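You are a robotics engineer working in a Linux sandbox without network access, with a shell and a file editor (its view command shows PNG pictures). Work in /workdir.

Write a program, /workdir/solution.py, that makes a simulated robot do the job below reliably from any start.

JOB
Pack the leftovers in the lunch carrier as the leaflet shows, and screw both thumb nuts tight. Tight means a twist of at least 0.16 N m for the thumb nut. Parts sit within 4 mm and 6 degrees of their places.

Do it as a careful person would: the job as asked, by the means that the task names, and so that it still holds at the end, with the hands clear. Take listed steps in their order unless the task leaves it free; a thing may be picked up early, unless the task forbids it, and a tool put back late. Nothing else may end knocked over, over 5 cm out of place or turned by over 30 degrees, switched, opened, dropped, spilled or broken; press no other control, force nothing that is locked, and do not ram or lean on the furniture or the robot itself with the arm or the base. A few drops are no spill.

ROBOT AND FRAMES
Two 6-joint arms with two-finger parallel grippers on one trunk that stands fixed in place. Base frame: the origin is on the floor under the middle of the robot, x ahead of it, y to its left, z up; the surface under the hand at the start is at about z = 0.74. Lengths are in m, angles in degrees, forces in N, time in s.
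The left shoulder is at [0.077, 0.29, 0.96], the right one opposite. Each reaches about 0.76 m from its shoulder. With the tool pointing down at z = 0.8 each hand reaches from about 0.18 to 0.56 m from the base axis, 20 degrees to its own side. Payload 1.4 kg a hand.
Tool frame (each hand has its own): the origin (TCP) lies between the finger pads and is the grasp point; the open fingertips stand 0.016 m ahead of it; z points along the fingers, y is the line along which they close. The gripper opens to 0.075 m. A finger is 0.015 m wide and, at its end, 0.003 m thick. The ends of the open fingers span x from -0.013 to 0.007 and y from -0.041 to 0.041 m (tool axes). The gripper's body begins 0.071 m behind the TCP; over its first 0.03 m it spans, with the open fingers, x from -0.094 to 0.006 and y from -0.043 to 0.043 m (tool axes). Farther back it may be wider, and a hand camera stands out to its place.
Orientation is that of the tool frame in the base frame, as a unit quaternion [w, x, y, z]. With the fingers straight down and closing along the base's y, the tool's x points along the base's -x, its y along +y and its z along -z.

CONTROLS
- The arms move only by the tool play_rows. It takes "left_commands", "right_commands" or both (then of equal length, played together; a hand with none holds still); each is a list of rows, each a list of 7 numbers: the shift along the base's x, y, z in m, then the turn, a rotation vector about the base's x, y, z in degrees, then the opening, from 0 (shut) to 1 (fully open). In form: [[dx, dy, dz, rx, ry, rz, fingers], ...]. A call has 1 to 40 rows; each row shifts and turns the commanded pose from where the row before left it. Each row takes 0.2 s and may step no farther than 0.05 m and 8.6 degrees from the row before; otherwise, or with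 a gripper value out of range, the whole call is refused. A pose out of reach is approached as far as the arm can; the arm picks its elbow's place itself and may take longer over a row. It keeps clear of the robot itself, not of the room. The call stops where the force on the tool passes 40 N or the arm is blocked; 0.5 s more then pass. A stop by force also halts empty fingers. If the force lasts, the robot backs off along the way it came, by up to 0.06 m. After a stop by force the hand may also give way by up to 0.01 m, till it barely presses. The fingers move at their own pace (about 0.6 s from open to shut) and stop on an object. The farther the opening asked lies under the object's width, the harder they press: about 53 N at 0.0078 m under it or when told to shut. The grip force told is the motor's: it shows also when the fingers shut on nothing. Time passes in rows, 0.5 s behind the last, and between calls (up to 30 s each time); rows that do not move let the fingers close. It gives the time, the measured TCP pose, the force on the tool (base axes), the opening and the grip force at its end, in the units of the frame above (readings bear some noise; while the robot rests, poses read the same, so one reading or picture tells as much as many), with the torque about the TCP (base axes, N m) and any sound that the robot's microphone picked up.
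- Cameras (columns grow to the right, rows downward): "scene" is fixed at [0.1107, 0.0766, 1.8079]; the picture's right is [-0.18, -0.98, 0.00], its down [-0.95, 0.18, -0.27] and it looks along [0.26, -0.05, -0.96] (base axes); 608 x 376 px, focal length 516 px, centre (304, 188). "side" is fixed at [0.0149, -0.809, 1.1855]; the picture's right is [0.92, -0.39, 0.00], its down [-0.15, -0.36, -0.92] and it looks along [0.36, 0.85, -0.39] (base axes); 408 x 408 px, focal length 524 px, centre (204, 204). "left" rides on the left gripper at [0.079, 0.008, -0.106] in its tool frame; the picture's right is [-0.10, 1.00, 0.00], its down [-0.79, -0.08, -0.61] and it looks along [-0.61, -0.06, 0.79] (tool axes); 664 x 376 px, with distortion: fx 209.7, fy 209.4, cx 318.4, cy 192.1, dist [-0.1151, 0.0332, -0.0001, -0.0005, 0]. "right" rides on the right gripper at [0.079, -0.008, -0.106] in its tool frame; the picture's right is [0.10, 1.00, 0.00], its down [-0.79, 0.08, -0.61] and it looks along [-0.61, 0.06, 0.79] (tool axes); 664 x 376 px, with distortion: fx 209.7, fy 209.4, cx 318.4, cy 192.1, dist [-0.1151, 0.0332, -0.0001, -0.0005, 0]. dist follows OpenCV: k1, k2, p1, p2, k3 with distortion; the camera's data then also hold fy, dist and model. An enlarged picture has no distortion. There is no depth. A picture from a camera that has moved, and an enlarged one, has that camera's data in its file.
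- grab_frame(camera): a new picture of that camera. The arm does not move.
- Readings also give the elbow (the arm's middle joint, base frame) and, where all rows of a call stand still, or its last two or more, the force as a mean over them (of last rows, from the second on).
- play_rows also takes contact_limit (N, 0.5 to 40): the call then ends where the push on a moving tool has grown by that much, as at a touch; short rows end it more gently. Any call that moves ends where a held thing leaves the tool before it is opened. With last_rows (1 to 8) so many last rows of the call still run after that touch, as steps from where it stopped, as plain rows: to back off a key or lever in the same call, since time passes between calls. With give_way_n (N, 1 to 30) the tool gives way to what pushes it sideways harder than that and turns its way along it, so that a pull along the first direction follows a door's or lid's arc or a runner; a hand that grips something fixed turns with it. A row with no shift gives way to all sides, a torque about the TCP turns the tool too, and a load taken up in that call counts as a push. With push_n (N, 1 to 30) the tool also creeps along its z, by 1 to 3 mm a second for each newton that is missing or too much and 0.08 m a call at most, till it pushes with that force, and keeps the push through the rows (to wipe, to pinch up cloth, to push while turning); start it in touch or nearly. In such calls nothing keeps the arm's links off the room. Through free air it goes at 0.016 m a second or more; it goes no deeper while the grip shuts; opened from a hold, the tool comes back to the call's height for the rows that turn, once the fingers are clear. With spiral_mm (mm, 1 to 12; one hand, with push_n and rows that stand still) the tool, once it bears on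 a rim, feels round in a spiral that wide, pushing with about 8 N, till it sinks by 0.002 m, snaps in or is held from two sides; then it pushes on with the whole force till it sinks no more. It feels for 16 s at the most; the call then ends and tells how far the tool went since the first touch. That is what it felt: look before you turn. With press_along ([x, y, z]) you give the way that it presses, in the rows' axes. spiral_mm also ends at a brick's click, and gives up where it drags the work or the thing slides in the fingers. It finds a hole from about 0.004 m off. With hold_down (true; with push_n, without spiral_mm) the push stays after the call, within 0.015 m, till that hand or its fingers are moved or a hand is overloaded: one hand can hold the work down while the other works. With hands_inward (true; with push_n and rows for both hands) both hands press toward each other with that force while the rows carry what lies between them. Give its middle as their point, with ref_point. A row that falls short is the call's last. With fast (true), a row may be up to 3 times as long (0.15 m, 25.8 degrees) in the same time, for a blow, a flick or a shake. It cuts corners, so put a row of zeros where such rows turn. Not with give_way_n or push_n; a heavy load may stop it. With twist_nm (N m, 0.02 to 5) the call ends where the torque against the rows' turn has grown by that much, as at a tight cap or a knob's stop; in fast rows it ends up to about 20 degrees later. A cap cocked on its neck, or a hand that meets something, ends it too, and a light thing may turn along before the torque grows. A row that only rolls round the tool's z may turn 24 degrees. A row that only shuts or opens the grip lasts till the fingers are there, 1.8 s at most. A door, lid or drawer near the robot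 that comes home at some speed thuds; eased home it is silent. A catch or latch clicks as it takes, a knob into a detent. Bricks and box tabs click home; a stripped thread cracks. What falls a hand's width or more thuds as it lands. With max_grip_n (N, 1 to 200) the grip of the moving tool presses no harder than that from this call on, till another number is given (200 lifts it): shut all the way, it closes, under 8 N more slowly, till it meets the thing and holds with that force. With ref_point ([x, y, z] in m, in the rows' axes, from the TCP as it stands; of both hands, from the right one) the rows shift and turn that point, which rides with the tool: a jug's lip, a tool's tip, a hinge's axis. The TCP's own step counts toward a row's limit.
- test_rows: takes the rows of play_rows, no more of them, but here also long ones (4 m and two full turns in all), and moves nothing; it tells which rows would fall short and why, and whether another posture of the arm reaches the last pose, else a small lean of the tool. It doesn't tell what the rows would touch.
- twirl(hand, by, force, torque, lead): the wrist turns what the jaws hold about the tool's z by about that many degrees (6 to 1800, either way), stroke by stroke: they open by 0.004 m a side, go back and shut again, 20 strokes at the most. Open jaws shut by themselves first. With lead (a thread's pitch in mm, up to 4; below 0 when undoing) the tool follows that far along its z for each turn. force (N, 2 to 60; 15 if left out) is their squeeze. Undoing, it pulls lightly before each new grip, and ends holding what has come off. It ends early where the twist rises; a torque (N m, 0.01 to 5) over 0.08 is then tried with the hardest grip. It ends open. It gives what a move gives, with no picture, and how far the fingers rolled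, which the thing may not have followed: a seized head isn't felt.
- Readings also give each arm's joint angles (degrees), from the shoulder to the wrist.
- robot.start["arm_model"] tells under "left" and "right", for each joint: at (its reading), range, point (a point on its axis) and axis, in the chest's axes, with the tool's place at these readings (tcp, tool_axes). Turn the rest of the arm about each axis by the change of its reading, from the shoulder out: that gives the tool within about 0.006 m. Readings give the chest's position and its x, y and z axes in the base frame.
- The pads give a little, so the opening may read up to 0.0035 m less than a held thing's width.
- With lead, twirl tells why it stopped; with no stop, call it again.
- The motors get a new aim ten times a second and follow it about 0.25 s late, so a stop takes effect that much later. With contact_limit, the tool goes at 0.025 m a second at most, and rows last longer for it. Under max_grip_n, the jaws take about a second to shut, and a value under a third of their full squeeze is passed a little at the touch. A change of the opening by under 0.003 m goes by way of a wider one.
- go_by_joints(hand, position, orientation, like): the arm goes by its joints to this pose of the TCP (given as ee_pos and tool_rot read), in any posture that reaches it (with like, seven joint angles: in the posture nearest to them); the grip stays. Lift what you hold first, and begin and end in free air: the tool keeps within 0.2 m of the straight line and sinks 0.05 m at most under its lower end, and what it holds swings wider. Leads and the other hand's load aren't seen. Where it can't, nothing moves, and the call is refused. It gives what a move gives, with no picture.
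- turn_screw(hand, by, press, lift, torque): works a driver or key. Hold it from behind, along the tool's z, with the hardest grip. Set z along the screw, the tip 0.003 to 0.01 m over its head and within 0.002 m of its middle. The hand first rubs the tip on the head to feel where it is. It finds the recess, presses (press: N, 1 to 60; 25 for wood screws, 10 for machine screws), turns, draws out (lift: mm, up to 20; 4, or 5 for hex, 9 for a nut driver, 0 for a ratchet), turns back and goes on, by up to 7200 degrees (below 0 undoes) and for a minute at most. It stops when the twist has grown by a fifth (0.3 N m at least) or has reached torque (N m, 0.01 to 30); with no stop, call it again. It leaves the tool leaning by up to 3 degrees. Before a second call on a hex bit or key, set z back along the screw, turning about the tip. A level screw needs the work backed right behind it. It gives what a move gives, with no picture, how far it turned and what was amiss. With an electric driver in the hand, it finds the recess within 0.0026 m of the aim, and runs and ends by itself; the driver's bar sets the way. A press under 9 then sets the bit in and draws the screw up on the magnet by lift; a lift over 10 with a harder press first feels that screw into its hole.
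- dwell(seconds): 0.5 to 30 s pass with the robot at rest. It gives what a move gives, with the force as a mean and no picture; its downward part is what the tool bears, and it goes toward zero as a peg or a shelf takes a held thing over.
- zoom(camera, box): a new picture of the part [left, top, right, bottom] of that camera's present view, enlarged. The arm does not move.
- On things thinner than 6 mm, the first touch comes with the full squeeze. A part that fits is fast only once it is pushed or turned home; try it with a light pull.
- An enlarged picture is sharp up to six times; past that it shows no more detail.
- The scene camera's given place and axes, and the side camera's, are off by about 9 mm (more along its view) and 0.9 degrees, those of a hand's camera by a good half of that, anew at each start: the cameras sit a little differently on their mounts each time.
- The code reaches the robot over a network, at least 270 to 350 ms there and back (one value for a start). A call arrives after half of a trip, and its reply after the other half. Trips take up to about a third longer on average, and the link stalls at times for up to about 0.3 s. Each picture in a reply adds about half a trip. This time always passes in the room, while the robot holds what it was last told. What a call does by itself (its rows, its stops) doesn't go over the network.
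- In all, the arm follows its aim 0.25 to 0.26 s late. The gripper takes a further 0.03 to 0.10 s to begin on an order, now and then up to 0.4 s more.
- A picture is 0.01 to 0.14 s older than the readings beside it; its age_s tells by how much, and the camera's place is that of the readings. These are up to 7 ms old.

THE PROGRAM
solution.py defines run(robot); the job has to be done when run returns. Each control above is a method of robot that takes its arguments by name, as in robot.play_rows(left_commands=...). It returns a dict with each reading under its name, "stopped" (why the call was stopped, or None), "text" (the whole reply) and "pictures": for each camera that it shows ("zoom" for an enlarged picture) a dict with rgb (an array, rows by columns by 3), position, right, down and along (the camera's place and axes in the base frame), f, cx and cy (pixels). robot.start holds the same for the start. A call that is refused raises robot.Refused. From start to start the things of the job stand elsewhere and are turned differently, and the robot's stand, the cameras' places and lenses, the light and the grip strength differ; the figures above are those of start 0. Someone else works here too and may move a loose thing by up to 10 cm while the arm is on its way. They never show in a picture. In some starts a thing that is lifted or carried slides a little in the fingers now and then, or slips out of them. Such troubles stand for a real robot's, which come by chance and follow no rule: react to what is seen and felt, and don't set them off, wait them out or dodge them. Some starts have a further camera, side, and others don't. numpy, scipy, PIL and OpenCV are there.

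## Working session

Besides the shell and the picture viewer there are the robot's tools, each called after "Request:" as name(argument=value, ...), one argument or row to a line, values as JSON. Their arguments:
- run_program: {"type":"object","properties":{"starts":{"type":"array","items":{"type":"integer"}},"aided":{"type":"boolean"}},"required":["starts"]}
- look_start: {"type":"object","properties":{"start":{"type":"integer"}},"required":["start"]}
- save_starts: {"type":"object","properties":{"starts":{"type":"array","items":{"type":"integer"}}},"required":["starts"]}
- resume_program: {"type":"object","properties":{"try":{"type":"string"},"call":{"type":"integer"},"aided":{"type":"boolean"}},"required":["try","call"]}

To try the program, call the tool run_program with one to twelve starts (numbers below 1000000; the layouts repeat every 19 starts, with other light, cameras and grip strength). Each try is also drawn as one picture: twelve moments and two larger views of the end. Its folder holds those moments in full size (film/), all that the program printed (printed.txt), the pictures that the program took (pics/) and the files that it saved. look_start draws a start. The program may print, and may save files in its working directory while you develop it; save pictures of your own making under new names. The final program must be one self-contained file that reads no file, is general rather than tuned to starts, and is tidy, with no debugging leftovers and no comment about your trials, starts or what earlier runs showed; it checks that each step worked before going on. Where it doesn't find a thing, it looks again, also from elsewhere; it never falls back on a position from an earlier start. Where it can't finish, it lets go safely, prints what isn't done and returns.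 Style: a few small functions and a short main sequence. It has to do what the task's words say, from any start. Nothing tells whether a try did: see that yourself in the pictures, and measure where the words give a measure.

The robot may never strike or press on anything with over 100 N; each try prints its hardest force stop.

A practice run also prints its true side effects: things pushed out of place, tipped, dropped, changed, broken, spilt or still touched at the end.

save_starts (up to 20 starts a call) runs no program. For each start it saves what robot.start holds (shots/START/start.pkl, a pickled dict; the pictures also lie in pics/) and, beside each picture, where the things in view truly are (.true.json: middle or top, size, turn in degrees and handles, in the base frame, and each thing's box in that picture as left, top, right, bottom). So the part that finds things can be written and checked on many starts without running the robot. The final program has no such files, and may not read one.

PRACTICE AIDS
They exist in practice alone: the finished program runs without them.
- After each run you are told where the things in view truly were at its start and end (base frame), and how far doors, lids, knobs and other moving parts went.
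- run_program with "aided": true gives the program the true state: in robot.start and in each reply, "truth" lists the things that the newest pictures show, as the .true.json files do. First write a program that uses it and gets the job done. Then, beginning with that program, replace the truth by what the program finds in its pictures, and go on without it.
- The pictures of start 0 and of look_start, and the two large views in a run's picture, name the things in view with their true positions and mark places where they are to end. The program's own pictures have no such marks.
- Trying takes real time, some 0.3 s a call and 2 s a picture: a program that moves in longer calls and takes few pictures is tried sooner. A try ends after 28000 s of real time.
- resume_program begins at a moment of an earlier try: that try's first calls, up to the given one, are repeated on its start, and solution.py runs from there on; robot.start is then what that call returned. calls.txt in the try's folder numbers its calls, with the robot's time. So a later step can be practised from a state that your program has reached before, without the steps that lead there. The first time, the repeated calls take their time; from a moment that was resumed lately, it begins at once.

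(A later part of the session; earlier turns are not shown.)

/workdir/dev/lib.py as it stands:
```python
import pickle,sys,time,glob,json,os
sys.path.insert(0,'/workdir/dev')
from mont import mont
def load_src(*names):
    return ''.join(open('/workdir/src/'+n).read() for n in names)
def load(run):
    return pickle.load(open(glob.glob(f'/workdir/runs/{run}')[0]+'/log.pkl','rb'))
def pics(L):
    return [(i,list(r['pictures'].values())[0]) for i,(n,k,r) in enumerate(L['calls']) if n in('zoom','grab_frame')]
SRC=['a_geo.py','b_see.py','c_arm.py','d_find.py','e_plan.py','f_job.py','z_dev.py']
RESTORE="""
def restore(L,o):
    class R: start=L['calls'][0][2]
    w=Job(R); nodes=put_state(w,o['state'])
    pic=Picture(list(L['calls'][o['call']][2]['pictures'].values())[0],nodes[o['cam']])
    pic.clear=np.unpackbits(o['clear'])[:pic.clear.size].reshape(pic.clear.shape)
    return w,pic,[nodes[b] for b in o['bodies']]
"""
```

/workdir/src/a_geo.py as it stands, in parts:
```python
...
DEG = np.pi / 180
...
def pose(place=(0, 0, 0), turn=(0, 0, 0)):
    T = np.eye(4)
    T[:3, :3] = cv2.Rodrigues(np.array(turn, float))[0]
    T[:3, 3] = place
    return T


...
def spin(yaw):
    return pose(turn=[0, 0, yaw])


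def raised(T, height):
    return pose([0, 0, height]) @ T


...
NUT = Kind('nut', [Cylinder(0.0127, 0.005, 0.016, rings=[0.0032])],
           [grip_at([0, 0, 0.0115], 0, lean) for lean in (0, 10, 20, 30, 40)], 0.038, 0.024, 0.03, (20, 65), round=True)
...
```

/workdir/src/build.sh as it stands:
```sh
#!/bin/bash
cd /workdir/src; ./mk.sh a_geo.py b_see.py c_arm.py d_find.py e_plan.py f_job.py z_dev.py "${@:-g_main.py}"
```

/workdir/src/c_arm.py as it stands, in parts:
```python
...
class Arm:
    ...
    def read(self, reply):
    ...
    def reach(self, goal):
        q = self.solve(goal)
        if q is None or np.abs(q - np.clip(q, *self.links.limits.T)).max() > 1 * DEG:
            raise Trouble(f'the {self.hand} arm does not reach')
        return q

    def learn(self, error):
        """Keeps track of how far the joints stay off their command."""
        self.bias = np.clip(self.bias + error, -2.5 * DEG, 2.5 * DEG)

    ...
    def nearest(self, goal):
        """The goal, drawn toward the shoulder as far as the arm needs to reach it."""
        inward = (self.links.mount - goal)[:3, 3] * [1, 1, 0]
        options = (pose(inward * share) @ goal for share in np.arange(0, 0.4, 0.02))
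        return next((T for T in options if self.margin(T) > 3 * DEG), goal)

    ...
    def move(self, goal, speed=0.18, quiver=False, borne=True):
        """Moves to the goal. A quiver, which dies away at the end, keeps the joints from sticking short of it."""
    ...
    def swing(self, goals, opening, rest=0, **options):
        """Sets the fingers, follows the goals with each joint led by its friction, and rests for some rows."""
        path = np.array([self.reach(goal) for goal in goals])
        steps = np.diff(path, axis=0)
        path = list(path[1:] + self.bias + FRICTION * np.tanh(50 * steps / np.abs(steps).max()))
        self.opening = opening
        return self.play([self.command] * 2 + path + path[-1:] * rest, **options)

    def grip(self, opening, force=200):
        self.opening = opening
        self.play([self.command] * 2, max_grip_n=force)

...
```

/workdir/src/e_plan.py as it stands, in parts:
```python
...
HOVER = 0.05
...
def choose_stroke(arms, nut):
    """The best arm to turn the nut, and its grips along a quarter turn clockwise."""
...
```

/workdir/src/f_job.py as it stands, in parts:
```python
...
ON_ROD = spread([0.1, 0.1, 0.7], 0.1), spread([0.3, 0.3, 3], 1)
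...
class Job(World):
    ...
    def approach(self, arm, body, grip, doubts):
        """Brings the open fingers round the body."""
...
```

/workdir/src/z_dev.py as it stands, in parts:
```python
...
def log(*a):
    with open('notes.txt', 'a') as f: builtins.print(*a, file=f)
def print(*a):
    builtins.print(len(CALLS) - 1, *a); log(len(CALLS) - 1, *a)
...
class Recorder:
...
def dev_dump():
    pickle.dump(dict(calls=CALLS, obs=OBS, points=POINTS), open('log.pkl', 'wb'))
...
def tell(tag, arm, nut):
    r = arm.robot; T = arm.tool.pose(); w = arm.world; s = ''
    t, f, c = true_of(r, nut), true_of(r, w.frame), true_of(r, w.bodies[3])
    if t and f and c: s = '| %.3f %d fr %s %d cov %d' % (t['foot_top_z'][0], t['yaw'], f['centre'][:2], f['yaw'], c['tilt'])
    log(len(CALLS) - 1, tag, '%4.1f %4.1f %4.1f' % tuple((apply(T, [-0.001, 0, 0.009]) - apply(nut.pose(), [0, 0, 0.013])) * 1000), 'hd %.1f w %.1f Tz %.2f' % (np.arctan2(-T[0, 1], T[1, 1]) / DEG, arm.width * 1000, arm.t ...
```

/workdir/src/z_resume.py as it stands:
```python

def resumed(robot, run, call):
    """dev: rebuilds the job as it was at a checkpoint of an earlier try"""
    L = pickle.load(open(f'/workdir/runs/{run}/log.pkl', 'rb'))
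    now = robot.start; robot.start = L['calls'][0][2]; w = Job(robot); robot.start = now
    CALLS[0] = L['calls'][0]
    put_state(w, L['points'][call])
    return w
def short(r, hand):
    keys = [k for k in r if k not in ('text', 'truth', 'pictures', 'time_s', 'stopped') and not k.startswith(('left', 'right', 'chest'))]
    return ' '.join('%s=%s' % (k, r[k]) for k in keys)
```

```bash
cd /workdir/runs; echo 014; cut -c1-110 014_start17/notes.txt | grep 'fwd\|stop' | tail -22; for s in 14 3; do echo 015_$s; grep 'screw\|fwd\|at grip' 015_start$s/notes.txt | sed -n '/screw/,$p' | cut -c1-120 | awk '/screw|at grip/{print; n=0; next} {a=$0; sub(/.*Tz/,"Tz",a); sub(/fr.*\]/,"",a); printf "%s; ", a}'; echo; done; echo 017; cut -c1-110 017_start14/notes.txt | head -60
```

```text
014
8 fwd  tcp [-0.1  0.8  2.4] tilt 0.8 hd -75 w 23.5 | nut 0.895 -97.0 0 fr [0.382, 0.02] -92.0  F [4 2 2] Tz 0.
13 fwd  tcp [ 1.4 -3.5  1.4] tilt 1.1 hd -75 w 24.8 | nut 0.894 142.0 0 fr [0.382, 0.019] -92.0  F [7 2 3] Tz 
17 fwd  tcp [ 1.2 -5.1  0.7] tilt 1.9 hd -76 w 23.9 | nut 0.894 31.0 0 fr [0.382, 0.019] -92.0  F [9 3 4] Tz 0
21 fwd  tcp [ 0.3 -1.8  0.6] tilt 1.2 hd -75 w 23.8 | nut 0.894 -95.0 0 fr [0.382, 0.019] -92.0  F [10  4  3] 
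25 fwd  tcp [-0.  -1.8  0.6] tilt 1.3 hd -75 w 25.6 | nut 0.893 145.0 0 fr [0.382, 0.02] -92.0  F [9 2 3] Tz 0
30 fwd  tcp [ 0.8 -1.1 -0.3] tilt 1.4 hd -75 w 23.7 | nut 0.893 38.0 0 fr [0.382, 0.019] -92.0  F [7 1 3] Tz 0
34 fwd  tcp [ 0.2 -1.2  0.2] tilt 1.3 hd -75 w 25.2 | nut 0.893 -83.0 0 fr [0.382, 0.019] -92.0  F [ 4 -2  1] 
38 fwd  tcp [-0.7  1.7  0.5] tilt 0.8 hd -75 w 23.5 | nut 0.892 173.0 0 fr [0.382, 0.019] -92.0  F [7 0 3] Tz 
42 fwd  tcp [-1.   0.3 -0.3] tilt 0.9 hd -75 w 25.0 | nut 0.892 57.0 0 fr [0.381, 0.02] -92.0  F [9 0 3] Tz 0.
47 fwd  tcp [-1.2 -1.2 -0.5] tilt 1.9 hd -75 w 23.6 | nut 0.892 -51.0 0 fr [0.38, 0.02] -93.0  F [9 0 5] Tz 0.
51 fwd  tcp [-0.8  0.2 -0.3] tilt 1.5 hd -75 w 25.1 | nut 0.891 -168.0 0 fr [0.379, 0.021] -92.0  F [12  1  3]
55 fwd  tcp [-3.2  2.  -1. ] tilt 0.8 hd -75 w 23.6 | nut 0.891 84.0 0 fr [0.378, 0.022] -93.0  F [11  2  2] T
59 fwd  tcp [-3.   3.4 -0.1] tilt 0.7 hd -75 w 25.1 | nut 0.891 -28.0 0 fr [0.378, 0.023] -92.0  F [9 0 3] Tz 
64 fwd  tcp [-5.9  0.9 -0.7] tilt 2.2 hd -74 w 23.9 | nut 0.891 -141.0 0 fr [0.374, 0.022] -95.0  F [ 2 -5  0]
68 fwd  tcp [-3.3  2.  -0.8] tilt 0.7 hd -75 w 25.1 | nut 0.89 105.0 0 fr [0.374, 0.025] -93.0  F [12  1  3] T
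72 fwd  tcp [-3.5  2.5 -1.5] tilt 0.5 hd -74 w 23.6 | nut 0.89 -6.0 0 fr [0.373, 0.025] -92.0  F [ 4 -3  1] Tz
76 fwd  tcp [-3.8  4.1 -1.9] tilt 0.3 hd -74 w 25.4 | nut 0.89 -121.0 0 fr [0.373, 0.027] -91.0  F [ 2 -3 -1] 
81 fwd  tcp [-2.4  2.7 -1.5] tilt 0.8 hd -74 w 24.1 | nut 0.889 130.0 0 fr [0.372, 0.027] -92.0  F [8 1 1] Tz 
85 fwd  tcp [-2.5  4.7  0.1] tilt 0.6 hd -75 w 25.5 | nut 0.889 14.0 0 fr [0.372, 0.028] -92.0  F [9 0 3] Tz 0
89 fwd  tcp [-1.6  5.7 -1.1] tilt 0.4 hd -74 w 23.7 | nut 0.889 -96.0 0 fr [0.372, 0.029] -90.0  F [10  4  1] 
  ! 93 play_rows stopped in row 16 (right hand): the torque grew by the amount asked; the commanded pose is no
93 stop tcp [ 1.4  8.4 -1.3] tilt 1.9 hd -54 w 25.6 | nut 0.888 171.0 0 fr [0.372, 0.032] -88.0 stopped in row
015_14
screw right 30
241  615s at grip   err   1.3  -0.6   0.5 r  0.0 -0.0  0.2 m 73 87 70 | z 0.895 t 0 xy [ -1 -60] y 22 est 0.8932 t 0.0 w
Tz 0.12 | 0.895 -68  -91 cov 0 ; Tz 0.14 | 0.895 -158  -90 cov 0 ; Tz 0.10 | 0.894 111  -90 cov 0 ; Tz 0.14 | 0.894 21  -90 cov 0 ; Tz 0.12 | 0.894 -68  -90 cov 0 ; Tz 0.04 | 0.894 -158  -90 cov 0 ; Tz 0.13 | 0.893 112  -90 cov 0 ; Tz 0.08 | 0.893 22  -90 cov 0 ; Tz 0.12 | 0.893 -69  -90 cov 0 ; Tz 0.09 | 0.893 -159  -90 cov 0 ; Tz 0.09 | 0.892 111  -90 cov 0 ; Tz 0.06 | 0.892 21  -90 cov 0 ; Tz 0.13 | 0.892 -69  -90 cov 0 ; Tz 0.13 | 0.892 -159  -90 cov 0 ; Tz 0.09 | 0.891 111  -90 cov 0 ; Tz 0.13 | 0.891 22  -90 cov 0 ; Tz 0.16 | 0.891 -69  -90 cov 0 ; Tz 0.07 | 0.891 -159  -90 cov 0 ; Tz 0.12 | 0.890 111  -90 cov 0 ; Tz 0.13 | 0.890 22  -90 cov 0 ; screw left 30
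297  870s at grip   err   0.2   0.2   0.1 r  0.1  0.1 -0.0 m 62 85 62 | z 0.895 t 0 xy [ 0 60] y -54 est 0.8935 t 0.0 w 
Tz 0.02 | 0.895 -145  -90 cov 0 ; Tz 0.06 | 0.895 123  -90 cov 0 ; Tz 0.07 | 0.894 32  -91 cov 0 ; Tz 0.08 | 0.894 -61  -91 cov 0 ; Tz 0.14 | 0.894 -154  -91 cov 0 ; Tz 0.07 | 0.894 114  -91 cov 0 ; Tz 0.02 | 0.893 23  -91 cov 0 ; Tz 0.09 | 0.893 -67  -91 cov 0 ; Tz 0.07 | 0.893 -158  -91 cov 0 ; Tz 0.08 | 0.893 112  -91 cov 0 ; Tz 0.09 | 0.892 22  -91 cov 0 ; Tz 0.05 | 0.892 -68  -91 cov 0 ; Tz 0.10 | 0.892 -158  -91 cov 0 ; Tz 0.10 | 0.892 112  -91 cov 0 ; Tz 0.07 | 0.891 22  -91 cov 0 ; Tz 0.10 | 0.891 -68  -91 cov 0 ; Tz 0.04 | 0.891 -158  -91 cov 0 ; Tz 0.06 | 0.891 112  -91 cov 0 ; Tz 0.13 | 0.890 22  -91 cov 0 ; Tz 0.08 | 0.890 -68  -91 cov 0 ; Tz 0.11 | 0.890 -158  -91 cov 0 ; Tz 0.10 | 0.890 112  -91 cov 0 ; Tz 0.08 | 0.889 22  -91 cov 0 ; Tz 0.12 | 0.889 -68  -91 cov 0 ; Tz -0.07 | 0.889 -134  -91 cov 1 STOP; screw right 30
398 1222s at grip   err  -0.9   0.1  -1.7 r  0.1  0.1 -0.0 m 73 85 72 | z 0.890 t 0 xy [ -1 -60] y 21 est 0.8882 t 0.3 w
Tz 0.12 | 0.890 -68  -91 cov 1 ; Tz 0.13 | 0.890 -157  -91 cov 0 ; Tz 0.14 | 0.889 113  -91 cov 0 ; Tz -0.03 | 0.889 95  -91 cov 0 STOP; 
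015_3
screw right 30
362  971s at grip   err  -0.7   0.9   0.2 r  0.0 -0.1 -0.2 m 70 81 69 | z 0.895 t 0 xy [ -3 -60] y 66 est 0.8946 t 0.1 w
Tz 0.15 | 0.895 -12  -93 cov 0 ; Tz 0.11 | 0.895 -101  -93 cov 0 ; Tz 0.11 | 0.894 169  -93 cov 0 ; Tz 0.12 | 0.894 79  -93 cov 0 ; Tz 0.12 | 0.894 -11  -93 cov 0 ; Tz 0.16 | 0.894 -100  -93 cov 0 ; Tz 0.12 | 0.893 170  -93 cov 0 ; Tz 0.02 | 0.893 80  -93 cov 0 ; Tz 0.16 | 0.893 -10  -93 cov 0 ; Tz 0.12 | 0.893 -100  -93 cov 0 ; Tz 0.13 | 0.892 170  -93 cov 0 ; Tz 0.15 | 0.892 80  -93 cov 0 ; Tz 0.17 | 0.892 -11  -93 cov 0 ; Tz 0.11 | 0.892 -101  -93 cov 0 ; Tz 0.14 | 0.891 170  -93 cov 0 ; Tz 0.17 | 0.891 79  -93 cov 0 ; Tz 0.09 | 0.891 -11  -94 cov 0 ; Tz 0.17 | 0.891 -101  -94 cov 0 ; Tz 0.12 | 0.890 169  -94 cov 0 ; screw left 30
415 1209s at grip   err  -1.2  -0.7  -0.1 r -0.1 -0.3 -0.2 m 68 83 69 | z 0.895 t 0 xy [ 4 60] y -156 est 0.8945 t 0.1 w
Tz 0.07 | 0.895 113  -94 cov 0 ; Tz 0.05 | 0.895 21  -94 cov 0 ; Tz 0.06 | 0.894 -71  -94 cov 0 ; Tz 0.13 | 0.894 -163  -94 cov 0 ; Tz 0.06 | 0.894 104  -94 cov 0 ; Tz 0.02 | 0.894 12  -94 cov 0 ; Tz 0.06 | 0.893 -81  -94 cov 0 ; Tz 0.06 | 0.893 -175  -94 cov 0 ; Tz 0.11 | 0.893 93  -94 cov 0 ; Tz 0.09 | 0.893 2  -94 cov 0 ; Tz 0.06 | 0.892 -88  -94 cov 0 ; Tz 0.02 | 0.892 -177  -94 cov 0 ; Tz 0.07 | 0.892 92  -94 cov 0 ; Tz 0.08 | 0.892 3  -94 cov 0 ; Tz 0.05 | 0.891 -88  -94 cov 0 ; Tz 0.07 | 0.891 -178  -94 cov 0 ; Tz 0.05 | 0.891 92  -94 cov 0 ; Tz 0.10 | 0.891 3  -94 cov 0 ; Tz 0.05 | 0.890 -87  -94 cov 0 ; Tz 0.09 | 0.890 -178  -94 cov 0 ; Tz 0.08 | 0.890 92  -94 cov 0 ; Tz 0.12 | 0.890 2  -94 cov 0 ; Tz 0.08 | 0.889 -87  -94 cov 0 ; Tz 0.14 | 0.889 -177  -94 cov 1 ; Tz -0.08 | 0.889 107  -94 cov 1 STOP; screw right 30
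516 1566s at grip   err   0.3   0.5   1.6 r -0.1  0.1  0.1 m 69 82 69 | z 0.890 t 0 xy [ -4 -60] y 169 est 0.8893 t 0.4 
Tz 0.15 | 0.890 79  -94 cov 1 ; Tz 0.10 | 0.890 -11  -94 cov 1 ; Tz 0.18 | 0.890 -100  -94 cov 0 ; Tz 0.19 | 0.889 170  -94 cov 0 ; Tz -0.04 | 0.889 150  -94 cov 0 STOP; 
017
  9 1225s at grip   err   1.5  -0.3   0.4 r -0.2  0.0  0.3 m 74 84 72 | z 0.890 t 0 xy [ -1 -60] y 21 est 0.88
== right 0.1
10 fwd  -0.3  0.9 -0.6 hd 0.4 w 23.2 Tz 0.14 | 0.890 -68 fr [0.464, -0.011] -91 cov 0 
11 back  1.1 -1.0  1.0 hd 90.2 w 38.3 Tz -0.08 | 0.890 -68 fr [0.464, -0.011] -91 cov 0 
    
12 fwd  -0.1  1.3  0.8 hd 0.1 w 23.2 Tz 0.15 | 0.890 -158 fr [0.464, -0.011] -91 cov 0 
13 back  1.6 -0.5 -0.1 hd 90.0 w 38.6 Tz -0.10 | 0.890 -158 fr [0.464, -0.011] -91 cov 0 
    
14 fwd   0.0  1.2  0.1 hd 0.4 w 23.5 Tz 0.14 | 0.889 113 fr [0.464, -0.011] -91 cov 0 
15 back  0.1  0.1 -0.2 hd 90.1 w 38.3 Tz -0.04 | 0.889 113 fr [0.464, -0.011] -91 cov 0 
    
16 fwd   0.1  1.5  0.2 hd 78.8 w 23.4 Tz -0.07 | 0.889 101 fr [0.464, -0.011] -91 cov 0 STOP
    stopped in row 5 (right hand)=the torque grew by the amount asked; the commanded pose is now the measured 
23 hard -0.0 -1.0 -1.1 hd 89.7 w 24.4 Tz 0.01 | 0.889 101 fr [0.464, -0.011] -91 cov 0 
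25 c 3.0 -0.9 -0.4 -0.9 hd 86.7 w 24.2 Tz 0.02 | 0.889 101 fr [0.464, -0.011] -91 cov 0 
27 c 6.0 -1.1 -0.7 -1.1 hd 83.3 w 23.4 Tz 0.04 | 0.889 102 fr [0.464, -0.011] -91 cov 0 
29 c 9.0 -1.2 -1.2 -0.7 hd 80.7 w 23.5 Tz 0.03 | 0.889 100 fr [0.464, -0.011] -91 cov 0 
31 c12.0 -1.5 -1.3 -1.0 hd 77.5 w 23.5 Tz 0.14 | 0.889 98 fr [0.464, -0.011] -91 cov 0 
== right 0.15
34 fwd  -2.4  1.0 -0.0 hd 0.6 w 23.3 Tz 0.28 | 0.889 22 fr [0.464, -0.011] -91 cov 0 
35 back  2.1 -0.4  2.0 hd 89.7 w 38.3 Tz -0.09 | 0.889 22 fr [0.464, -0.011] -91 cov 0 
    
36 fwd   0.2  1.0  1.4 hd 85.6 w 23.5 Tz 0.00 | 0.889 20 fr [0.464, -0.011] -91 cov 0 STOP
    stopped in row 5 (right hand)=the torque grew by the amount asked; the commanded pose is now the measured 
41 hard  0.2  0.3  0.8 hd 89.4 w 23.6 Tz -0.03 | 0.889 20 fr [0.464, -0.011] -91 cov 0 
43 c 3.0 -0.4  1.1  1.0 hd 87.0 w 23.6 Tz 0.14 | 0.889 18 fr [0.464, -0.011] -91 cov 0 
45 c 6.0 -0.4  1.3  1.0 hd 85.2 w 23.6 Tz 0.36 | 0.889 18 fr [0.464, -0.011] -91 cov 0 
47 c 9.0 -0.6  1.6  0.8 hd 83.0 w 23.6 Tz 0.57 | 0.889 18 fr [0.464, -0.011] -91 cov 0 
49 c12.0 -0.6  1.8  0.8 hd 80.2 w 23.4 Tz 0.54 | 0.889 17 fr [0.464, -0.011] -91 cov 0 
== right 0.2
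52 fwd  -0.5 -0.2  0.9 hd 85.6 w 23.5 Tz 0.03 | 0.889 20 fr [0.464, -0.011] -91 cov 0 STOP
    stopped in row 5 (right hand)=the torque grew by the amount asked; the commanded pose is now the measured 
56 hard  0.2  0.1  0.0 hd 89.4 w 23.6 Tz 0.01 | 0.889 20 fr [0.464, -0.011] -91 cov 0 
58 c 3.0 -0.7  1.5  0.1 hd 87.0 w 23.6 Tz 0.20 | 0.889 17 fr [0.464, -0.011] -92 cov 0 
60 c 6.0 -0.7  1.8  0.4 hd 84.9 w 23.6 Tz 0.40 | 0.889 17 fr [0.464, -0.011] -92 cov 0 
62 c 9.0 -0.8  1.6  0.0 hd 82.6 w 23.5 Tz 0.58 | 0.889 17 fr [0.464, -0.011] -92 cov 0 
64 c12.0 -1.2  2.2  0.2 hd 80.0 w 23.8 Tz 0.54 | 0.889 17 fr [0.464, -0.011] -92 cov 0 
 76 1410s at grip   err  -0.4  -0.0  -0.2 r  0.0  0.1  0.0 m 63 78 63 | z 0.889 t 0 xy [ 2 60] y -174 est 0.88
== left 0.15
77 fwd   0.7  0.9  0.4 hd -1.7 w 24.6 Tz -0.07 | 0.889 -175 fr [0.464, -0.011] -92 cov 0 STOP
    stopped in row 3 (left hand)=the torque grew by the amount asked; the commanded pose is now the measured o
83 hard  0.4  0.9  0.5 hd -0.7 w 24.8 Tz 0.01 | 0.889 -175 fr [0.464, -0.011] -92 cov 0 
85 c 3.0  1.4  2.2  0.7 hd -2.6 w 24.7 Tz 0.20 | 0.889 -176 fr [0.464, -0.011] -92 cov 0 
87 c 6.0  1.2  2.0  0.7 hd -5.5 w 24.7 Tz 0.18 | 0.889 -178 fr [0.464, -0.011] -92 cov 0 
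89 c 9.0  1.4  2.1  0.9 hd -8.6 w 24.6 Tz 0.20 | 0.889 180 fr [0.464, -0.011] -92 cov 0 
91 c12.0  2.0  2.0  0.9 hd -11.8 w 24.3 Tz 0.16 | 0.889 180 fr [0.464, -0.011] -92 cov 0 
== left 0.2
94 fwd   0.4  1.6 -0.3 hd -7.7 w 25.2 Tz -0.10 | 0.889 174 fr [0.464, -0.011] -92 cov 0 STOP
    stopped in row 5 (left hand)=the torque grew by the amount asked; the commanded pose is now the measured o
```

```bash
cd /workdir; ls runs/002_start0/pics runs/003_start0/pics | head -60; ls tmp/p1 tmp/p2 | head; cat runs/020_start14/printed.txt | head
```

```text
runs/002_start0/pics:
000_left.json
000_left.png
000_right.json
000_right.png
000_scene.json
000_scene.png
000_side.json
000_side.png
002_zoom.json
002_zoom.png
003_zoom.json
003_zoom.png
004_zoom.json
004_zoom.png
005_zoom.json
005_zoom.png
007_zoom.json
007_zoom.png
008_zoom.json
008_zoom.png
009_zoom.json
009_zoom.png

runs/003_start0/pics:
000_left.json
000_left.png
000_right.json
000_right.png
000_scene.json
000_scene.png
000_side.json
000_side.png
004_zoom.json
004_zoom.png
005_zoom.json
005_zoom.png
006_zoom.json
006_zoom.png
007_zoom.json
007_zoom.png
008_zoom.json
008_zoom.png
009_zoom.json
009_zoom.png
010_zoom.json
010_zoom.png
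011_zoom.json
011_zoom.png
012_zoom.json
012_zoom.png
014_zoom.json
014_zoom.png
015_zoom.json
015_zoom.png
021_left.json
021_left.png
022_zoom.json
022_zoom.png
082_left.json
tmp/p1
tmp/p2
```

```bash
cd /workdir/src; cat > x7.py <<'E'

def turn(job, number, strokes, share=1):
    """dev: whole strokes, below 0 undoing"""
    nut = job.packed[-2:][number]
    arm, grips = choose_stroke(job.arms, nut)
    grips = grips[:int(24 * share) + 1][::2]
    if strokes < 0: grips = grips[::-1]
    log('turn', number, strokes, arm.hand)
    job.approach(arm, nut, grips[0], ON_ROD)
    for _ in range(abs(strokes)):
        free = arm.swing([raised(nut.pose() @ g, -0.001) for g in grips], 0, rest=6, max_grip_n=35, twist_nm=0.36)
        tell('fwd ', arm, nut)
        nut.local = raised(nut.local, -np.sign(strokes) * 0.00025 * share)
        reached = min(range(1, len(grips)), key=lambda i: norm(nut.pose() @ grips[i] - arm.tool.pose()))
        arm.swing([nut.pose() @ g for g in grips[reached::-1]], NUT.opening)
        arm.learn(0.5 * (arm.reach(nut.pose() @ grips[0]) - arm.links.q))
    arm.move(arm.nearest(raised(arm.tool.pose(), HOVER)), 0.08)

def run(robot):
    robot = Recorder(robot)
    job = resumed(robot, '015_start14', 390)
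    try:
        turn(job, 1, -3)
        turn(job, 0, 8)
        turn(job, 1, 6)
    finally:
        dev_dump()
E
./build.sh z_resume.py x7.py
```

```text
(no output)
```

Request:
resume_program(
  try="015_start14",
  call=390,
  aided=true,
)

```text
start 14: the program ran to its end; ended at 1426 s after 61 calls; force stops 0; side effects: none; picture: runs/021_start14/film.png
truly, at the start (base frame, m): carrier frame middle [0.464, -0.01, 0.821], turned -90.0 degrees; fried rice tier middle [0.414, 0.397, 0.762], turned -20.0 degrees; chicken tier middle [0.482, 0.173, 0.762], turned -93.0 degrees; broccoli tier middle [0.341, 0.164, 0.762], turned -94.0 degrees; inner lid middle [0.339, -0.158, 0.747], turned -89.0 degrees; inner lid middle [0.363, -0.28, 0.747], turned -91.0 degrees; carrier cover middle [0.479, -0.187, 0.762], turned -89.0 degrees; thumb nut middle [0.349, -0.013, 0.748], turned 38.0 degrees; thumb nut middle [0.426, 0.281, 0.748], turned 5.0 degrees; carrier leaflet middle [0.608, -0.01, 0.888], turned -90.0 degrees
truly, at the end (base frame, m): carrier frame middle [0.464, -0.01, 0.821], turned -92.0 degrees; fried rice tier middle [0.464, -0.01, 0.771], turned -92.0 degrees; chicken tier middle [0.464, -0.01, 0.817], turned -92.0 degrees; broccoli tier middle [0.464, -0.01, 0.862], turned -92.0 degrees; inner lid middle [0.464, -0.009, 0.788], turned -76.0 degrees; inner lid middle [0.464, -0.011, 0.833], turned -34.0 degrees; carrier cover middle [0.464, -0.011, 0.906], turned -92.0 degrees; thumb nut middle [0.462, -0.07, 0.897], turned 178.0 degrees; thumb nut middle [0.466, 0.05, 0.897], turned -122.0 degrees; carrier leaflet middle [0.608, -0.01, 0.888], turned -90.0 degrees; short log middle [0.404, -0.63, 0.754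], turned -3.0 degrees; window log middle [0.334, -0.76, 0.754], turned -92.0 degrees; door log middle [0.394, -0.76, 0.754], turned -87.0 degrees; window log middle [0.459, -0.76, 0.754], turned -88.0 degrees
```

```bash
cd /workdir/runs; cut -c1-120 021_start14/notes.txt
```

```text
turn 1 -3 left
  8 1216s at grip   err   1.3  -0.3   2.2 r  0.3  0.2 -0.2 m 67 80 66 | z 0.889 t 0 xy [ 1 60] y -173 est 0.8882 t 0.3 w
9 fwd  -1.1 -0.7 -2.2 hd 0.0 w 24.7 Tz -0.11 | 0.889 -83 fr [0.464, -0.011] -91 cov 1 
11 fwd   1.4 -0.8  0.8 hd 0.6 w 24.7 Tz -0.13 | 0.889 9 fr [0.464, -0.011] -91 cov 0 
13 fwd   1.2 -1.0  0.6 hd 0.5 w 24.6 Tz -0.11 | 0.890 100 fr [0.464, -0.011] -91 cov 0 
turn 0 8 right
 23 1275s at grip   err  -0.8  -0.2  -0.2 r -0.0 -0.1 -0.1 m 70 84 68 | z 0.890 t 0 xy [ -1 -60] y 21 est 0.8890 t 0.3 w
24 fwd  -0.1  2.0  0.5 hd 0.3 w 23.3 Tz 0.11 | 0.890 -68 fr [0.464, -0.011] -91 cov 0 
26 fwd  -0.1  1.8 -0.5 hd 0.0 w 23.2 Tz 0.10 | 0.890 -158 fr [0.464, -0.011] -91 cov 0 
28 fwd   0.3  1.4  0.8 hd 0.0 w 23.3 Tz 0.05 | 0.889 112 fr [0.464, -0.011] -91 cov 0 
30 fwd  -0.3  1.8  0.0 hd -0.3 w 23.3 Tz 0.11 | 0.889 22 fr [0.464, -0.011] -91 cov 0 
32 fwd   0.5  1.7  0.4 hd 0.5 w 23.4 Tz 0.17 | 0.889 -67 fr [0.464, -0.011] -91 cov 0 
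34 fwd  -0.1  1.8 -0.8 hd 1.4 w 23.4 Tz 0.27 | 0.889 -155 fr [0.464, -0.011] -91 cov 0 
36 fwd  -0.3  1.7  0.6 hd 72.2 w 23.6 Tz 0.00 | 0.889 -173 fr [0.464, -0.011] -91 cov 0 STOP
38 fwd   1.0  4.5  1.8 hd 66.6 w 23.1 Tz 0.02 | 0.889 179 fr [0.464, -0.011] -91 cov 0 STOP
turn 1 6 left
 48 1380s at grip   err  -0.2  -0.9   0.4 r -0.0 -0.1 -0.1 m 50 57 57 | z 0.890 t 0 xy [ 1 60] y 100 est 0.8878 t 0.4 w 
49 fwd   1.2  4.3 -0.0 hd -89.4 w 23.6 Tz 0.10 | 0.889 22 fr [0.464, -0.011] -91 cov 0 
51 fwd   1.3  1.3  0.2 hd -89.7 w 23.7 Tz 0.11 | 0.889 -67 fr [0.464, -0.011] -91 cov 0 
53 fwd   2.0  1.5  0.4 hd -56.0 w 23.6 Tz 0.02 | 0.889 -122 fr [0.464, -0.01] -92 cov 0 STOP
55 fwd  -3.1  1.9  1.7 hd -11.5 w 23.4 Tz -0.05 | 0.889 -122 fr [0.464, -0.01] -92 cov 0 STOP
57 fwd  -0.8  2.6  1.4 hd -9.7 w 23.3 Tz -0.06 | 0.889 -122 fr [0.464, -0.01] -92 cov 0 STOP
59 fwd  -2.8  2.5  1.4 hd -10.6 w 23.8 Tz 0.00 | 0.889 -122 fr [0.464, -0.01] -92 cov 0 STOP
```

```bash
cd /workdir/dev; cat > n14.py <<'E'
from lib import *
import numpy as np
L=load('014_start17'); last=None; cum=0
for i,(n,k,r) in enumerate(L['calls']):
    if not r.get('truth') or 'right_ft_torque' not in r: continue
    nuts=[t for t in r['truth'] if t['name']=='thumb nut' and t['centre'][2]>.85]; f=[t for t in r['truth'] if t['name']=='carrier frame']; c=[t for t in r['truth'] if 'cover' in t['name']]
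    if not nuts or not f: continue
    y=nuts[0]['yaw']-f[0]['yaw']
    if last is None: last=y
    d=(last-y+60)%360-60; cum+=d; last=y
    if abs(d)>5 and cum>1300 or i<9 or i>88: print(i,n,'cum',cum,nuts[0]['foot_top_z'],r['right_ft_torque'],r['right_wrist_force'],[(x['foot_top_z'],x['tilt']) for x in c],bool(r['stopped']))
print(c)
E
python3 n14.py
```

```text
1 play_rows cum 0.0 [0.913, 0.929] [0.02, -0.04, 0.06] [-2.1, -3.0, -1.5] [([0.884, 0.928], 0)] False
2 play_rows cum 1.0 [0.91, 0.927] [0.04, -0.03, -0.04] [-4.6, -3.7, -2.6] [([0.884, 0.928], 0)] False
3 play_rows cum 1.0 [0.915, 0.931] [0.07, -0.04, 0.05] [-5.3, -4.9, -2.9] [([0.884, 0.928], 0)] False
4 play_rows cum 1.0 [0.915, 0.931] [0.12, -0.07, 0.03] [-7.0, -6.1, -3.1] [([0.884, 0.928], 0)] False
6 play_rows cum 1.0 [0.895, 0.911] [-0.04, 0.0, 0.02] [0.0, 1.7, 1.0] [([0.884, 0.928], 0)] False
8 play_rows cum 164.0 [0.895, 0.911] [-0.11, -0.04, 0.11] [4.2, 1.6, 2.2] [([0.884, 0.928], 0)] False
51 play_rows cum 1315.0 [0.891, 0.907] [-0.14, 0.18, 0.1] [12.5, 0.9, 3.3] [([0.884, 0.928], 0)] False
55 play_rows cum 1422.0 [0.891, 0.907] [0.01, 0.08, 0.07] [11.0, 1.5, 2.1] [([0.884, 0.928], 0)] False
59 play_rows cum 1535.0 [0.891, 0.907] [-0.11, 0.05, 0.04] [8.8, -0.3, 2.9] [([0.884, 0.928], 0)] False
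64 play_rows cum 1645.0 [0.891, 0.907] [0.15, -0.26, 0.14] [2.4, -4.7, 0.1] [([0.884, 0.928], 0)] False
68 play_rows cum 1761.0 [0.89, 0.906] [-0.02, -0.09, 0.11] [11.6, 1.1, 3.1] [([0.884, 0.928], 0)] False
72 play_rows cum 1873.0 [0.89, 0.906] [-0.1, -0.07, 0.07] [3.8, -2.6, 1.3] [([0.884, 0.928], 0)] False
76 play_rows cum 1989.0 [0.89, 0.906] [-0.07, -0.2, 0.06] [1.7, -3.3, -1.4] [([0.884, 0.928], 0)] False
81 play_rows cum 2097.0 [0.889, 0.905] [-0.07, -0.19, 0.07] [7.9, 0.9, 1.2] [([0.884, 0.928], 0)] False
85 play_rows cum 2213.0 [0.889, 0.905] [-0.09, 0.07, 0.06] [8.8, 0.3, 2.7] [([0.883, 0.933], 3)] False
89 play_rows cum 2325.0 [0.889, 0.905] [-0.14, -0.13, 0.14] [9.9, 3.7, 1.4] [([0.881, 0.941], 6)] False
90 play_rows cum 2324.0 [0.889, 0.905] [-0.09, -0.06, 0.07] [4.5, 1.6, -0.8] [([0.882, 0.939], 5)] False
91 play_rows cum 2326.0 [0.889, 0.906] [0.21, 0.35, -0.38] [9.3, 0.0, 3.5] [([0.882, 0.936], 4)] False
92 play_rows cum 2326.0 [0.889, 0.905] [0.09, 0.04, -0.27] [5.2, -1.7, 1.3] [([0.882, 0.935], 3)] False
93 play_rows cum 2420.0 [0.888, 0.904] [-0.04, 0.06, -0.04] [-4.0, -2.3, 0.4] [([0.881, 0.946], 9)] True
[{'name': 'carrier cover', 'centre': [0.372, 0.028, 0.913], 'size': [0.137, 0.096, 0.044], 'yaw': -87.0, 'tilt': 9, 'foot_top_z': [0.881, 0.946]}]
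```

```bash
cd /workdir/src; python3 - <<'E'
s=open('x7.py').read()
s=s[:s.index('def run(robot)')]+'''
def crawl(job, number, goal_yaw_steps):
    """dev: on by the given steps with the hardest grip, regripping when the range is used up"""
    nut = job.packed[-2:][number]
    arm, grips = choose_stroke(job.arms, nut)
    log('crawl', number, arm.hand)
    job.approach(arm, nut, grips[0], ON_ROD)
    at = lambda a: raised(nut.pose(), -0.001) @ spin(-a * DEG) @ grips[0]
    a = 0; arm.grip(0, 200); step = goal_yaw_steps; high = 0
    for k in range(40):
        if a + step > 92:
            arm.swing([at(x) for x in np.linspace(a, 0, 13)], NUT.opening); a = 0; arm.grip(0, 200)
        free = arm.swing([at(x) for x in np.linspace(a, a + step, int(step / 2.5) + 2)], 0, rest=6, **(dict(twist_nm=0.55) if step > 3 else {}))
        a += step
        if not free: a = min(range(95), key=lambda x: norm(at(x) - arm.tool.pose())); step = 1.5
        tell('T%5.1f' % a, arm, nut)
        if arm.twist > 0.5: step = 1.5
        high += arm.twist > 0.54
        if high == 4: break
    for k in range(7):
        arm.swing([at(a), at(a - 1.2)], 0, rest=6); a -= 1.2
        tell('U%5.1f' % a, arm, nut)
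    for k in range(5):
        arm.swing([at(a), at(a + 1.5)], 0, rest=6); a += 1.5
        tell('T%5.1f' % a, arm, nut)
    arm.swing([at(a), at(a - 3)], NUT.opening)
    arm.move(arm.nearest(raised(arm.tool.pose(), HOVER)), 0.08)

def run(robot):
    robot = Recorder(robot)
    job = resumed(robot, '015_start14', 390)
    try:
        turn(job, 1, -3)
        turn(job, 0, 4)
        turn(job, 1, 3)
        crawl(job, 1, 22.5)
        crawl(job, 0, 22.5)
    finally:
        dev_dump()
'''
open('x8.py','w').write(s)
E
./build.sh z_resume.py x8.py
```

```text
(no output)
```

Request:
resume_program(
  try="015_start14",
  call=390,
  aided=true,
)

```text
start 14: the program crashed; ended at 1565 s after 116 calls; force stops 0; side effects: none; picture: runs/022_start14/film.png
truly, at the start (base frame, m): carrier frame middle [0.464, -0.01, 0.821], turned -90.0 degrees; fried rice tier middle [0.414, 0.397, 0.762], turned -20.0 degrees; chicken tier middle [0.482, 0.173, 0.762], turned -93.0 degrees; broccoli tier middle [0.341, 0.164, 0.762], turned -94.0 degrees; inner lid middle [0.339, -0.158, 0.747], turned -89.0 degrees; inner lid middle [0.363, -0.28, 0.747], turned -91.0 degrees; carrier cover middle [0.479, -0.187, 0.762], turned -89.0 degrees; thumb nut middle [0.349, -0.013, 0.748], turned 38.0 degrees; thumb nut middle [0.426, 0.281, 0.748], turned 5.0 degrees; carrier leaflet middle [0.608, -0.01, 0.888], turned -90.0 degrees
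truly, at the end (base frame, m): carrier frame middle [0.439, -0.03, 0.821], turned -129.0 degrees; fried rice tier middle [0.44, -0.03, 0.771], turned -129.0 degrees; chicken tier middle [0.44, -0.03, 0.817], turned -129.0 degrees; broccoli tier middle [0.44, -0.03, 0.862], turned -129.0 degrees; inner lid middle [0.44, -0.029, 0.788], turned -113.0 degrees; inner lid middle [0.439, -0.03, 0.834], turned -70.0 degrees; carrier cover middle [0.439, -0.03, 0.906], turned -128.0 degrees; thumb nut middle [0.402, -0.077, 0.897], turned -15.0 degrees; thumb nut middle [0.477, 0.017, 0.897], turned 115.0 degrees; carrier leaflet middle [0.608, -0.01, 0.888], turned -90.0 degrees
Traceback (most recent call last):
  File "solution.py", line 1283, in run
    crawl(job, 0, 22.5)
    ~~~~~^^^^^^^^^^^^^^
  File "solution.py", line 1253, in crawl
    job.approach(arm, nut, grips[0], ON_ROD)
    ~~~~~~~~~~~~^^^^^^^^^^^^^^^^^^^^^^^^^^^^
  File "solution.py", line 890, in approach
    self.see(arm, body, doubts, body.parent is self.frame)
    ~~~~~~~~^^^^^^^^^^^^^^^^^^^^^^^^^^^^^^^^^^^^^^^^^^^^^^
  File "solution.py", line 879, in see
    raise Trouble(f'the {body} is not where it was')
<run_path>.Trouble: the nut is not where it was
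```

```bash
cd /workdir/runs; cut -c1-130 022_start14/notes.txt | sed -E 's/^([0-9]+ (fwd|[TU] *-?[0-9.]+)) .*(hd .*) fr \[.*\]/\1 \3/'
```

```text
turn 1 -3 left
  7 1212s at grip   err  -0.4   1.1  -0.3 r -0.1 -0.3 -0.2 m 67 81 66 | z 0.889 t 0 xy [ 1 60] y -173 est 0.8879 t 0.3 w 38.3
8 fwd hd 0.2 w 24.6 Tz -0.09 | 0.889 -83 -91 cov 1 
10 fwd hd 0.1 w 24.4 Tz -0.11 | 0.889 9 -91 cov 0 
12 fwd hd 0.5 w 24.2 Tz -0.09 | 0.890 100 -91 cov 0 
turn 0 4 right
 22 1271s at grip   err  -0.4  -1.1  -1.3 r  0.2 -0.1 -0.0 m 70 83 68 | z 0.890 t 0 xy [ -1 -60] y 21 est 0.8892 t 0.3 w 37.7
23 fwd hd -0.1 w 23.0 Tz 0.06 | 0.890 -68 -91 cov 0 
25 fwd hd 0.0 w 23.4 Tz 0.09 | 0.890 -158 -91 cov 0 
27 fwd hd -0.1 w 23.4 Tz 0.08 | 0.889 112 -91 cov 0 
29 fwd hd -0.2 w 23.6 Tz 0.12 | 0.889 22 -91 cov 0 
turn 1 3 left
 40 1345s at grip   err   0.3   0.5   0.2 r -0.3 -0.0  0.1 m 79 57 57 | z 0.890 t 0 xy [ 1 60] y 100 est 0.8881 t 0.3 w 38.5
41 fwd hd -89.2 w 24.7 Tz 0.04 | 0.889 12 -91 cov 0 
43 fwd hd -89.4 w 23.2 Tz 0.08 | 0.889 -69 -91 cov 0 
45 fwd hd -89.0 w 23.3 Tz 0.14 | 0.889 -158 -91 cov 0 
crawl 1 left
 54 1393s at grip   err  -0.3   0.1   0.2 r -0.0  0.1 -0.0 m 78 57 57 | z 0.889 t 0 xy [ 1 60] y -158 est 0.8876 t 0.3 w 38.4
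56 T 22.5 hd -21.6 w 23.0 Tz 0.23 | 0.889 -179 -91 cov 0 
57 T 45.0 hd -43.8 w 23.0 Tz 0.24 | 0.889 159 -91 cov 0 
58 T 57.0 hd -57.4 w 23.2 Tz 0.07 | 0.889 147 -97 cov 0 STOP
59 T 58.5 hd -57.8 w 23.3 Tz 0.14 | 0.889 147 -97 cov 0 
60 T 60.0 hd -58.3 w 23.3 Tz 0.20 | 0.889 146 -97 cov 0 
61 T 61.5 hd -59.2 w 23.3 Tz 0.45 | 0.889 145 -98 cov 0 
62 T 63.0 hd -60.9 w 23.3 Tz 0.41 | 0.889 143 -100 cov 1 
63 T 64.5 hd -62.6 w 23.3 Tz 0.40 | 0.889 141 -102 cov 1 
64 T 66.0 hd -64.8 w 23.3 Tz 0.33 | 0.889 139 -104 cov 1 
65 T 67.5 hd -65.7 w 23.3 Tz 0.40 | 0.889 138 -105 cov 1 
66 T 69.0 hd -67.1 w 23.3 Tz 0.40 | 0.889 137 -106 cov 1 
67 T 70.5 hd -69.2 w 23.3 Tz 0.40 | 0.890 135 -108 cov 2 
68 T 72.0 hd -70.5 w 23.3 Tz 0.38 | 0.890 133 -110 cov 2 
69 T 73.5 hd -72.1 w 23.3 Tz 0.43 | 0.890 132 -111 cov 2 
70 T 75.0 hd -74.0 w 23.3 Tz 0.43 | 0.890 130 -113 cov 2 
71 T 76.5 hd -75.6 w 23.3 Tz 0.42 | 0.890 128 -115 cov 3 
72 T 78.0 hd -77.2 w 23.3 Tz 0.39 | 0.890 126 -116 cov 3 
73 T 79.5 hd -79.0 w 23.3 Tz 0.40 | 0.890 124 -118 cov 3 
74 T 81.0 hd -80.8 w 23.3 Tz 0.35 | 0.890 123 -120 cov 3 
75 T 82.5 hd -82.2 w 23.3 Tz 0.34 | 0.890 121 -121 cov 3 
76 T 84.0 hd -83.8 w 23.3 Tz 0.37 | 0.890 120 -123 cov 3 
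77 T 85.5 hd -85.7 w 23.3 Tz 0.32 | 0.890 118 -125 cov 4 
78 T 87.0 hd -87.0 w 23.3 Tz 0.45 | 0.890 116 -126 cov 4 
79 T 88.5 hd -88.8 w 23.3 Tz 0.39 | 0.890 115 -128 cov 4 
80 T 90.0 hd -90.4 w 23.3 Tz 0.40 | 0.890 113 -130 cov 4 
81 T 91.5 hd -91.9 w 23.3 Tz 0.38 | 0.891 112 -131 cov 4 
84 T  1.5 hd -1.8 w 0.0 Tz -0.01 | 0.889 115 -129 cov 0 
85 T  3.0 hd -3.3 w 0.0 Tz 0.07 | 0.889 115 -129 cov 0 
86 T  4.5 hd -5.0 w 0.0 Tz 0.05 | 0.889 115 -129 cov 0 
87 T  6.0 hd -6.2 w 0.0 Tz 0.06 | 0.889 115 -129 cov 0 
88 T  7.5 hd -7.8 w 0.0 Tz 0.04 | 0.889 115 -129 cov 0 
89 T  9.0 hd -9.4 w 0.0 Tz 0.04 | 0.889 115 -129 cov 0 
90 T 10.5 hd -10.6 w 0.0 Tz 0.04 | 0.889 115 -129 cov 0 
91 T 12.0 hd -12.3 w 0.0 Tz 0.08 | 0.889 115 -129 cov 0 
92 T 13.5 hd -13.9 w 0.0 Tz 0.05 | 0.889 115 -129 cov 0 
93 T 15.0 hd -15.3 w 0.0 Tz 0.06 | 0.889 115 -129 cov 0 
94 T 16.5 hd -16.6 w 0.0 Tz 0.06 | 0.889 115 -129 cov 0 
95 T 18.0 hd -18.3 w 0.0 Tz 0.07 | 0.889 115 -129 cov 0 
96 T 19.5 hd -19.8 w 0.0 Tz 0.10 | 0.889 115 -129 cov 0 
97 T 21.0 hd -21.3 w 0.0 Tz 0.08 | 0.889 115 -129 cov 0 
98 U 19.8 hd -19.8 w 0.0 Tz -0.03 | 0.889 115 -129 cov 0 
99 U 18.6 hd -18.9 w 0.0 Tz -0.05 | 0.889 115 -129 cov 0 
100 U 17.4 hd -17.5 w 0.0 Tz -0.06 | 0.889 115 -129 cov 0 
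101 U 16.2 hd -16.3 w 0.0 Tz -0.04 | 0.889 115 -129 cov 0 
102 U 15.0 hd -14.9 w 0.0 Tz -0.06 | 0.889 115 -129 cov 0 
103 U 13.8 hd -14.0 w 0.0 Tz -0.05 | 0.889 115 -129 cov 0 
104 U 12.6 hd -12.8 w 0.0 Tz -0.07 | 0.889 115 -129 cov 0 
105 T 14.1 hd -14.5 w 0.0 Tz 0.03 | 0.889 115 -129 cov 0 
106 T 15.6 hd -16.0 w 0.0 Tz 0.04 | 0.889 115 -129 cov 0 
107 T 17.1 hd -17.5 w 0.0 Tz 0.01 | 0.889 115 -129 cov 0 
108 T 18.6 hd -18.7 w 0.0 Tz 0.05 | 0.889 115 -129 cov 0 
109 T 20.1 hd -20.4 w 0.0 Tz 0.07 | 0.889 115 -129 cov 0 
crawl 0 right
```

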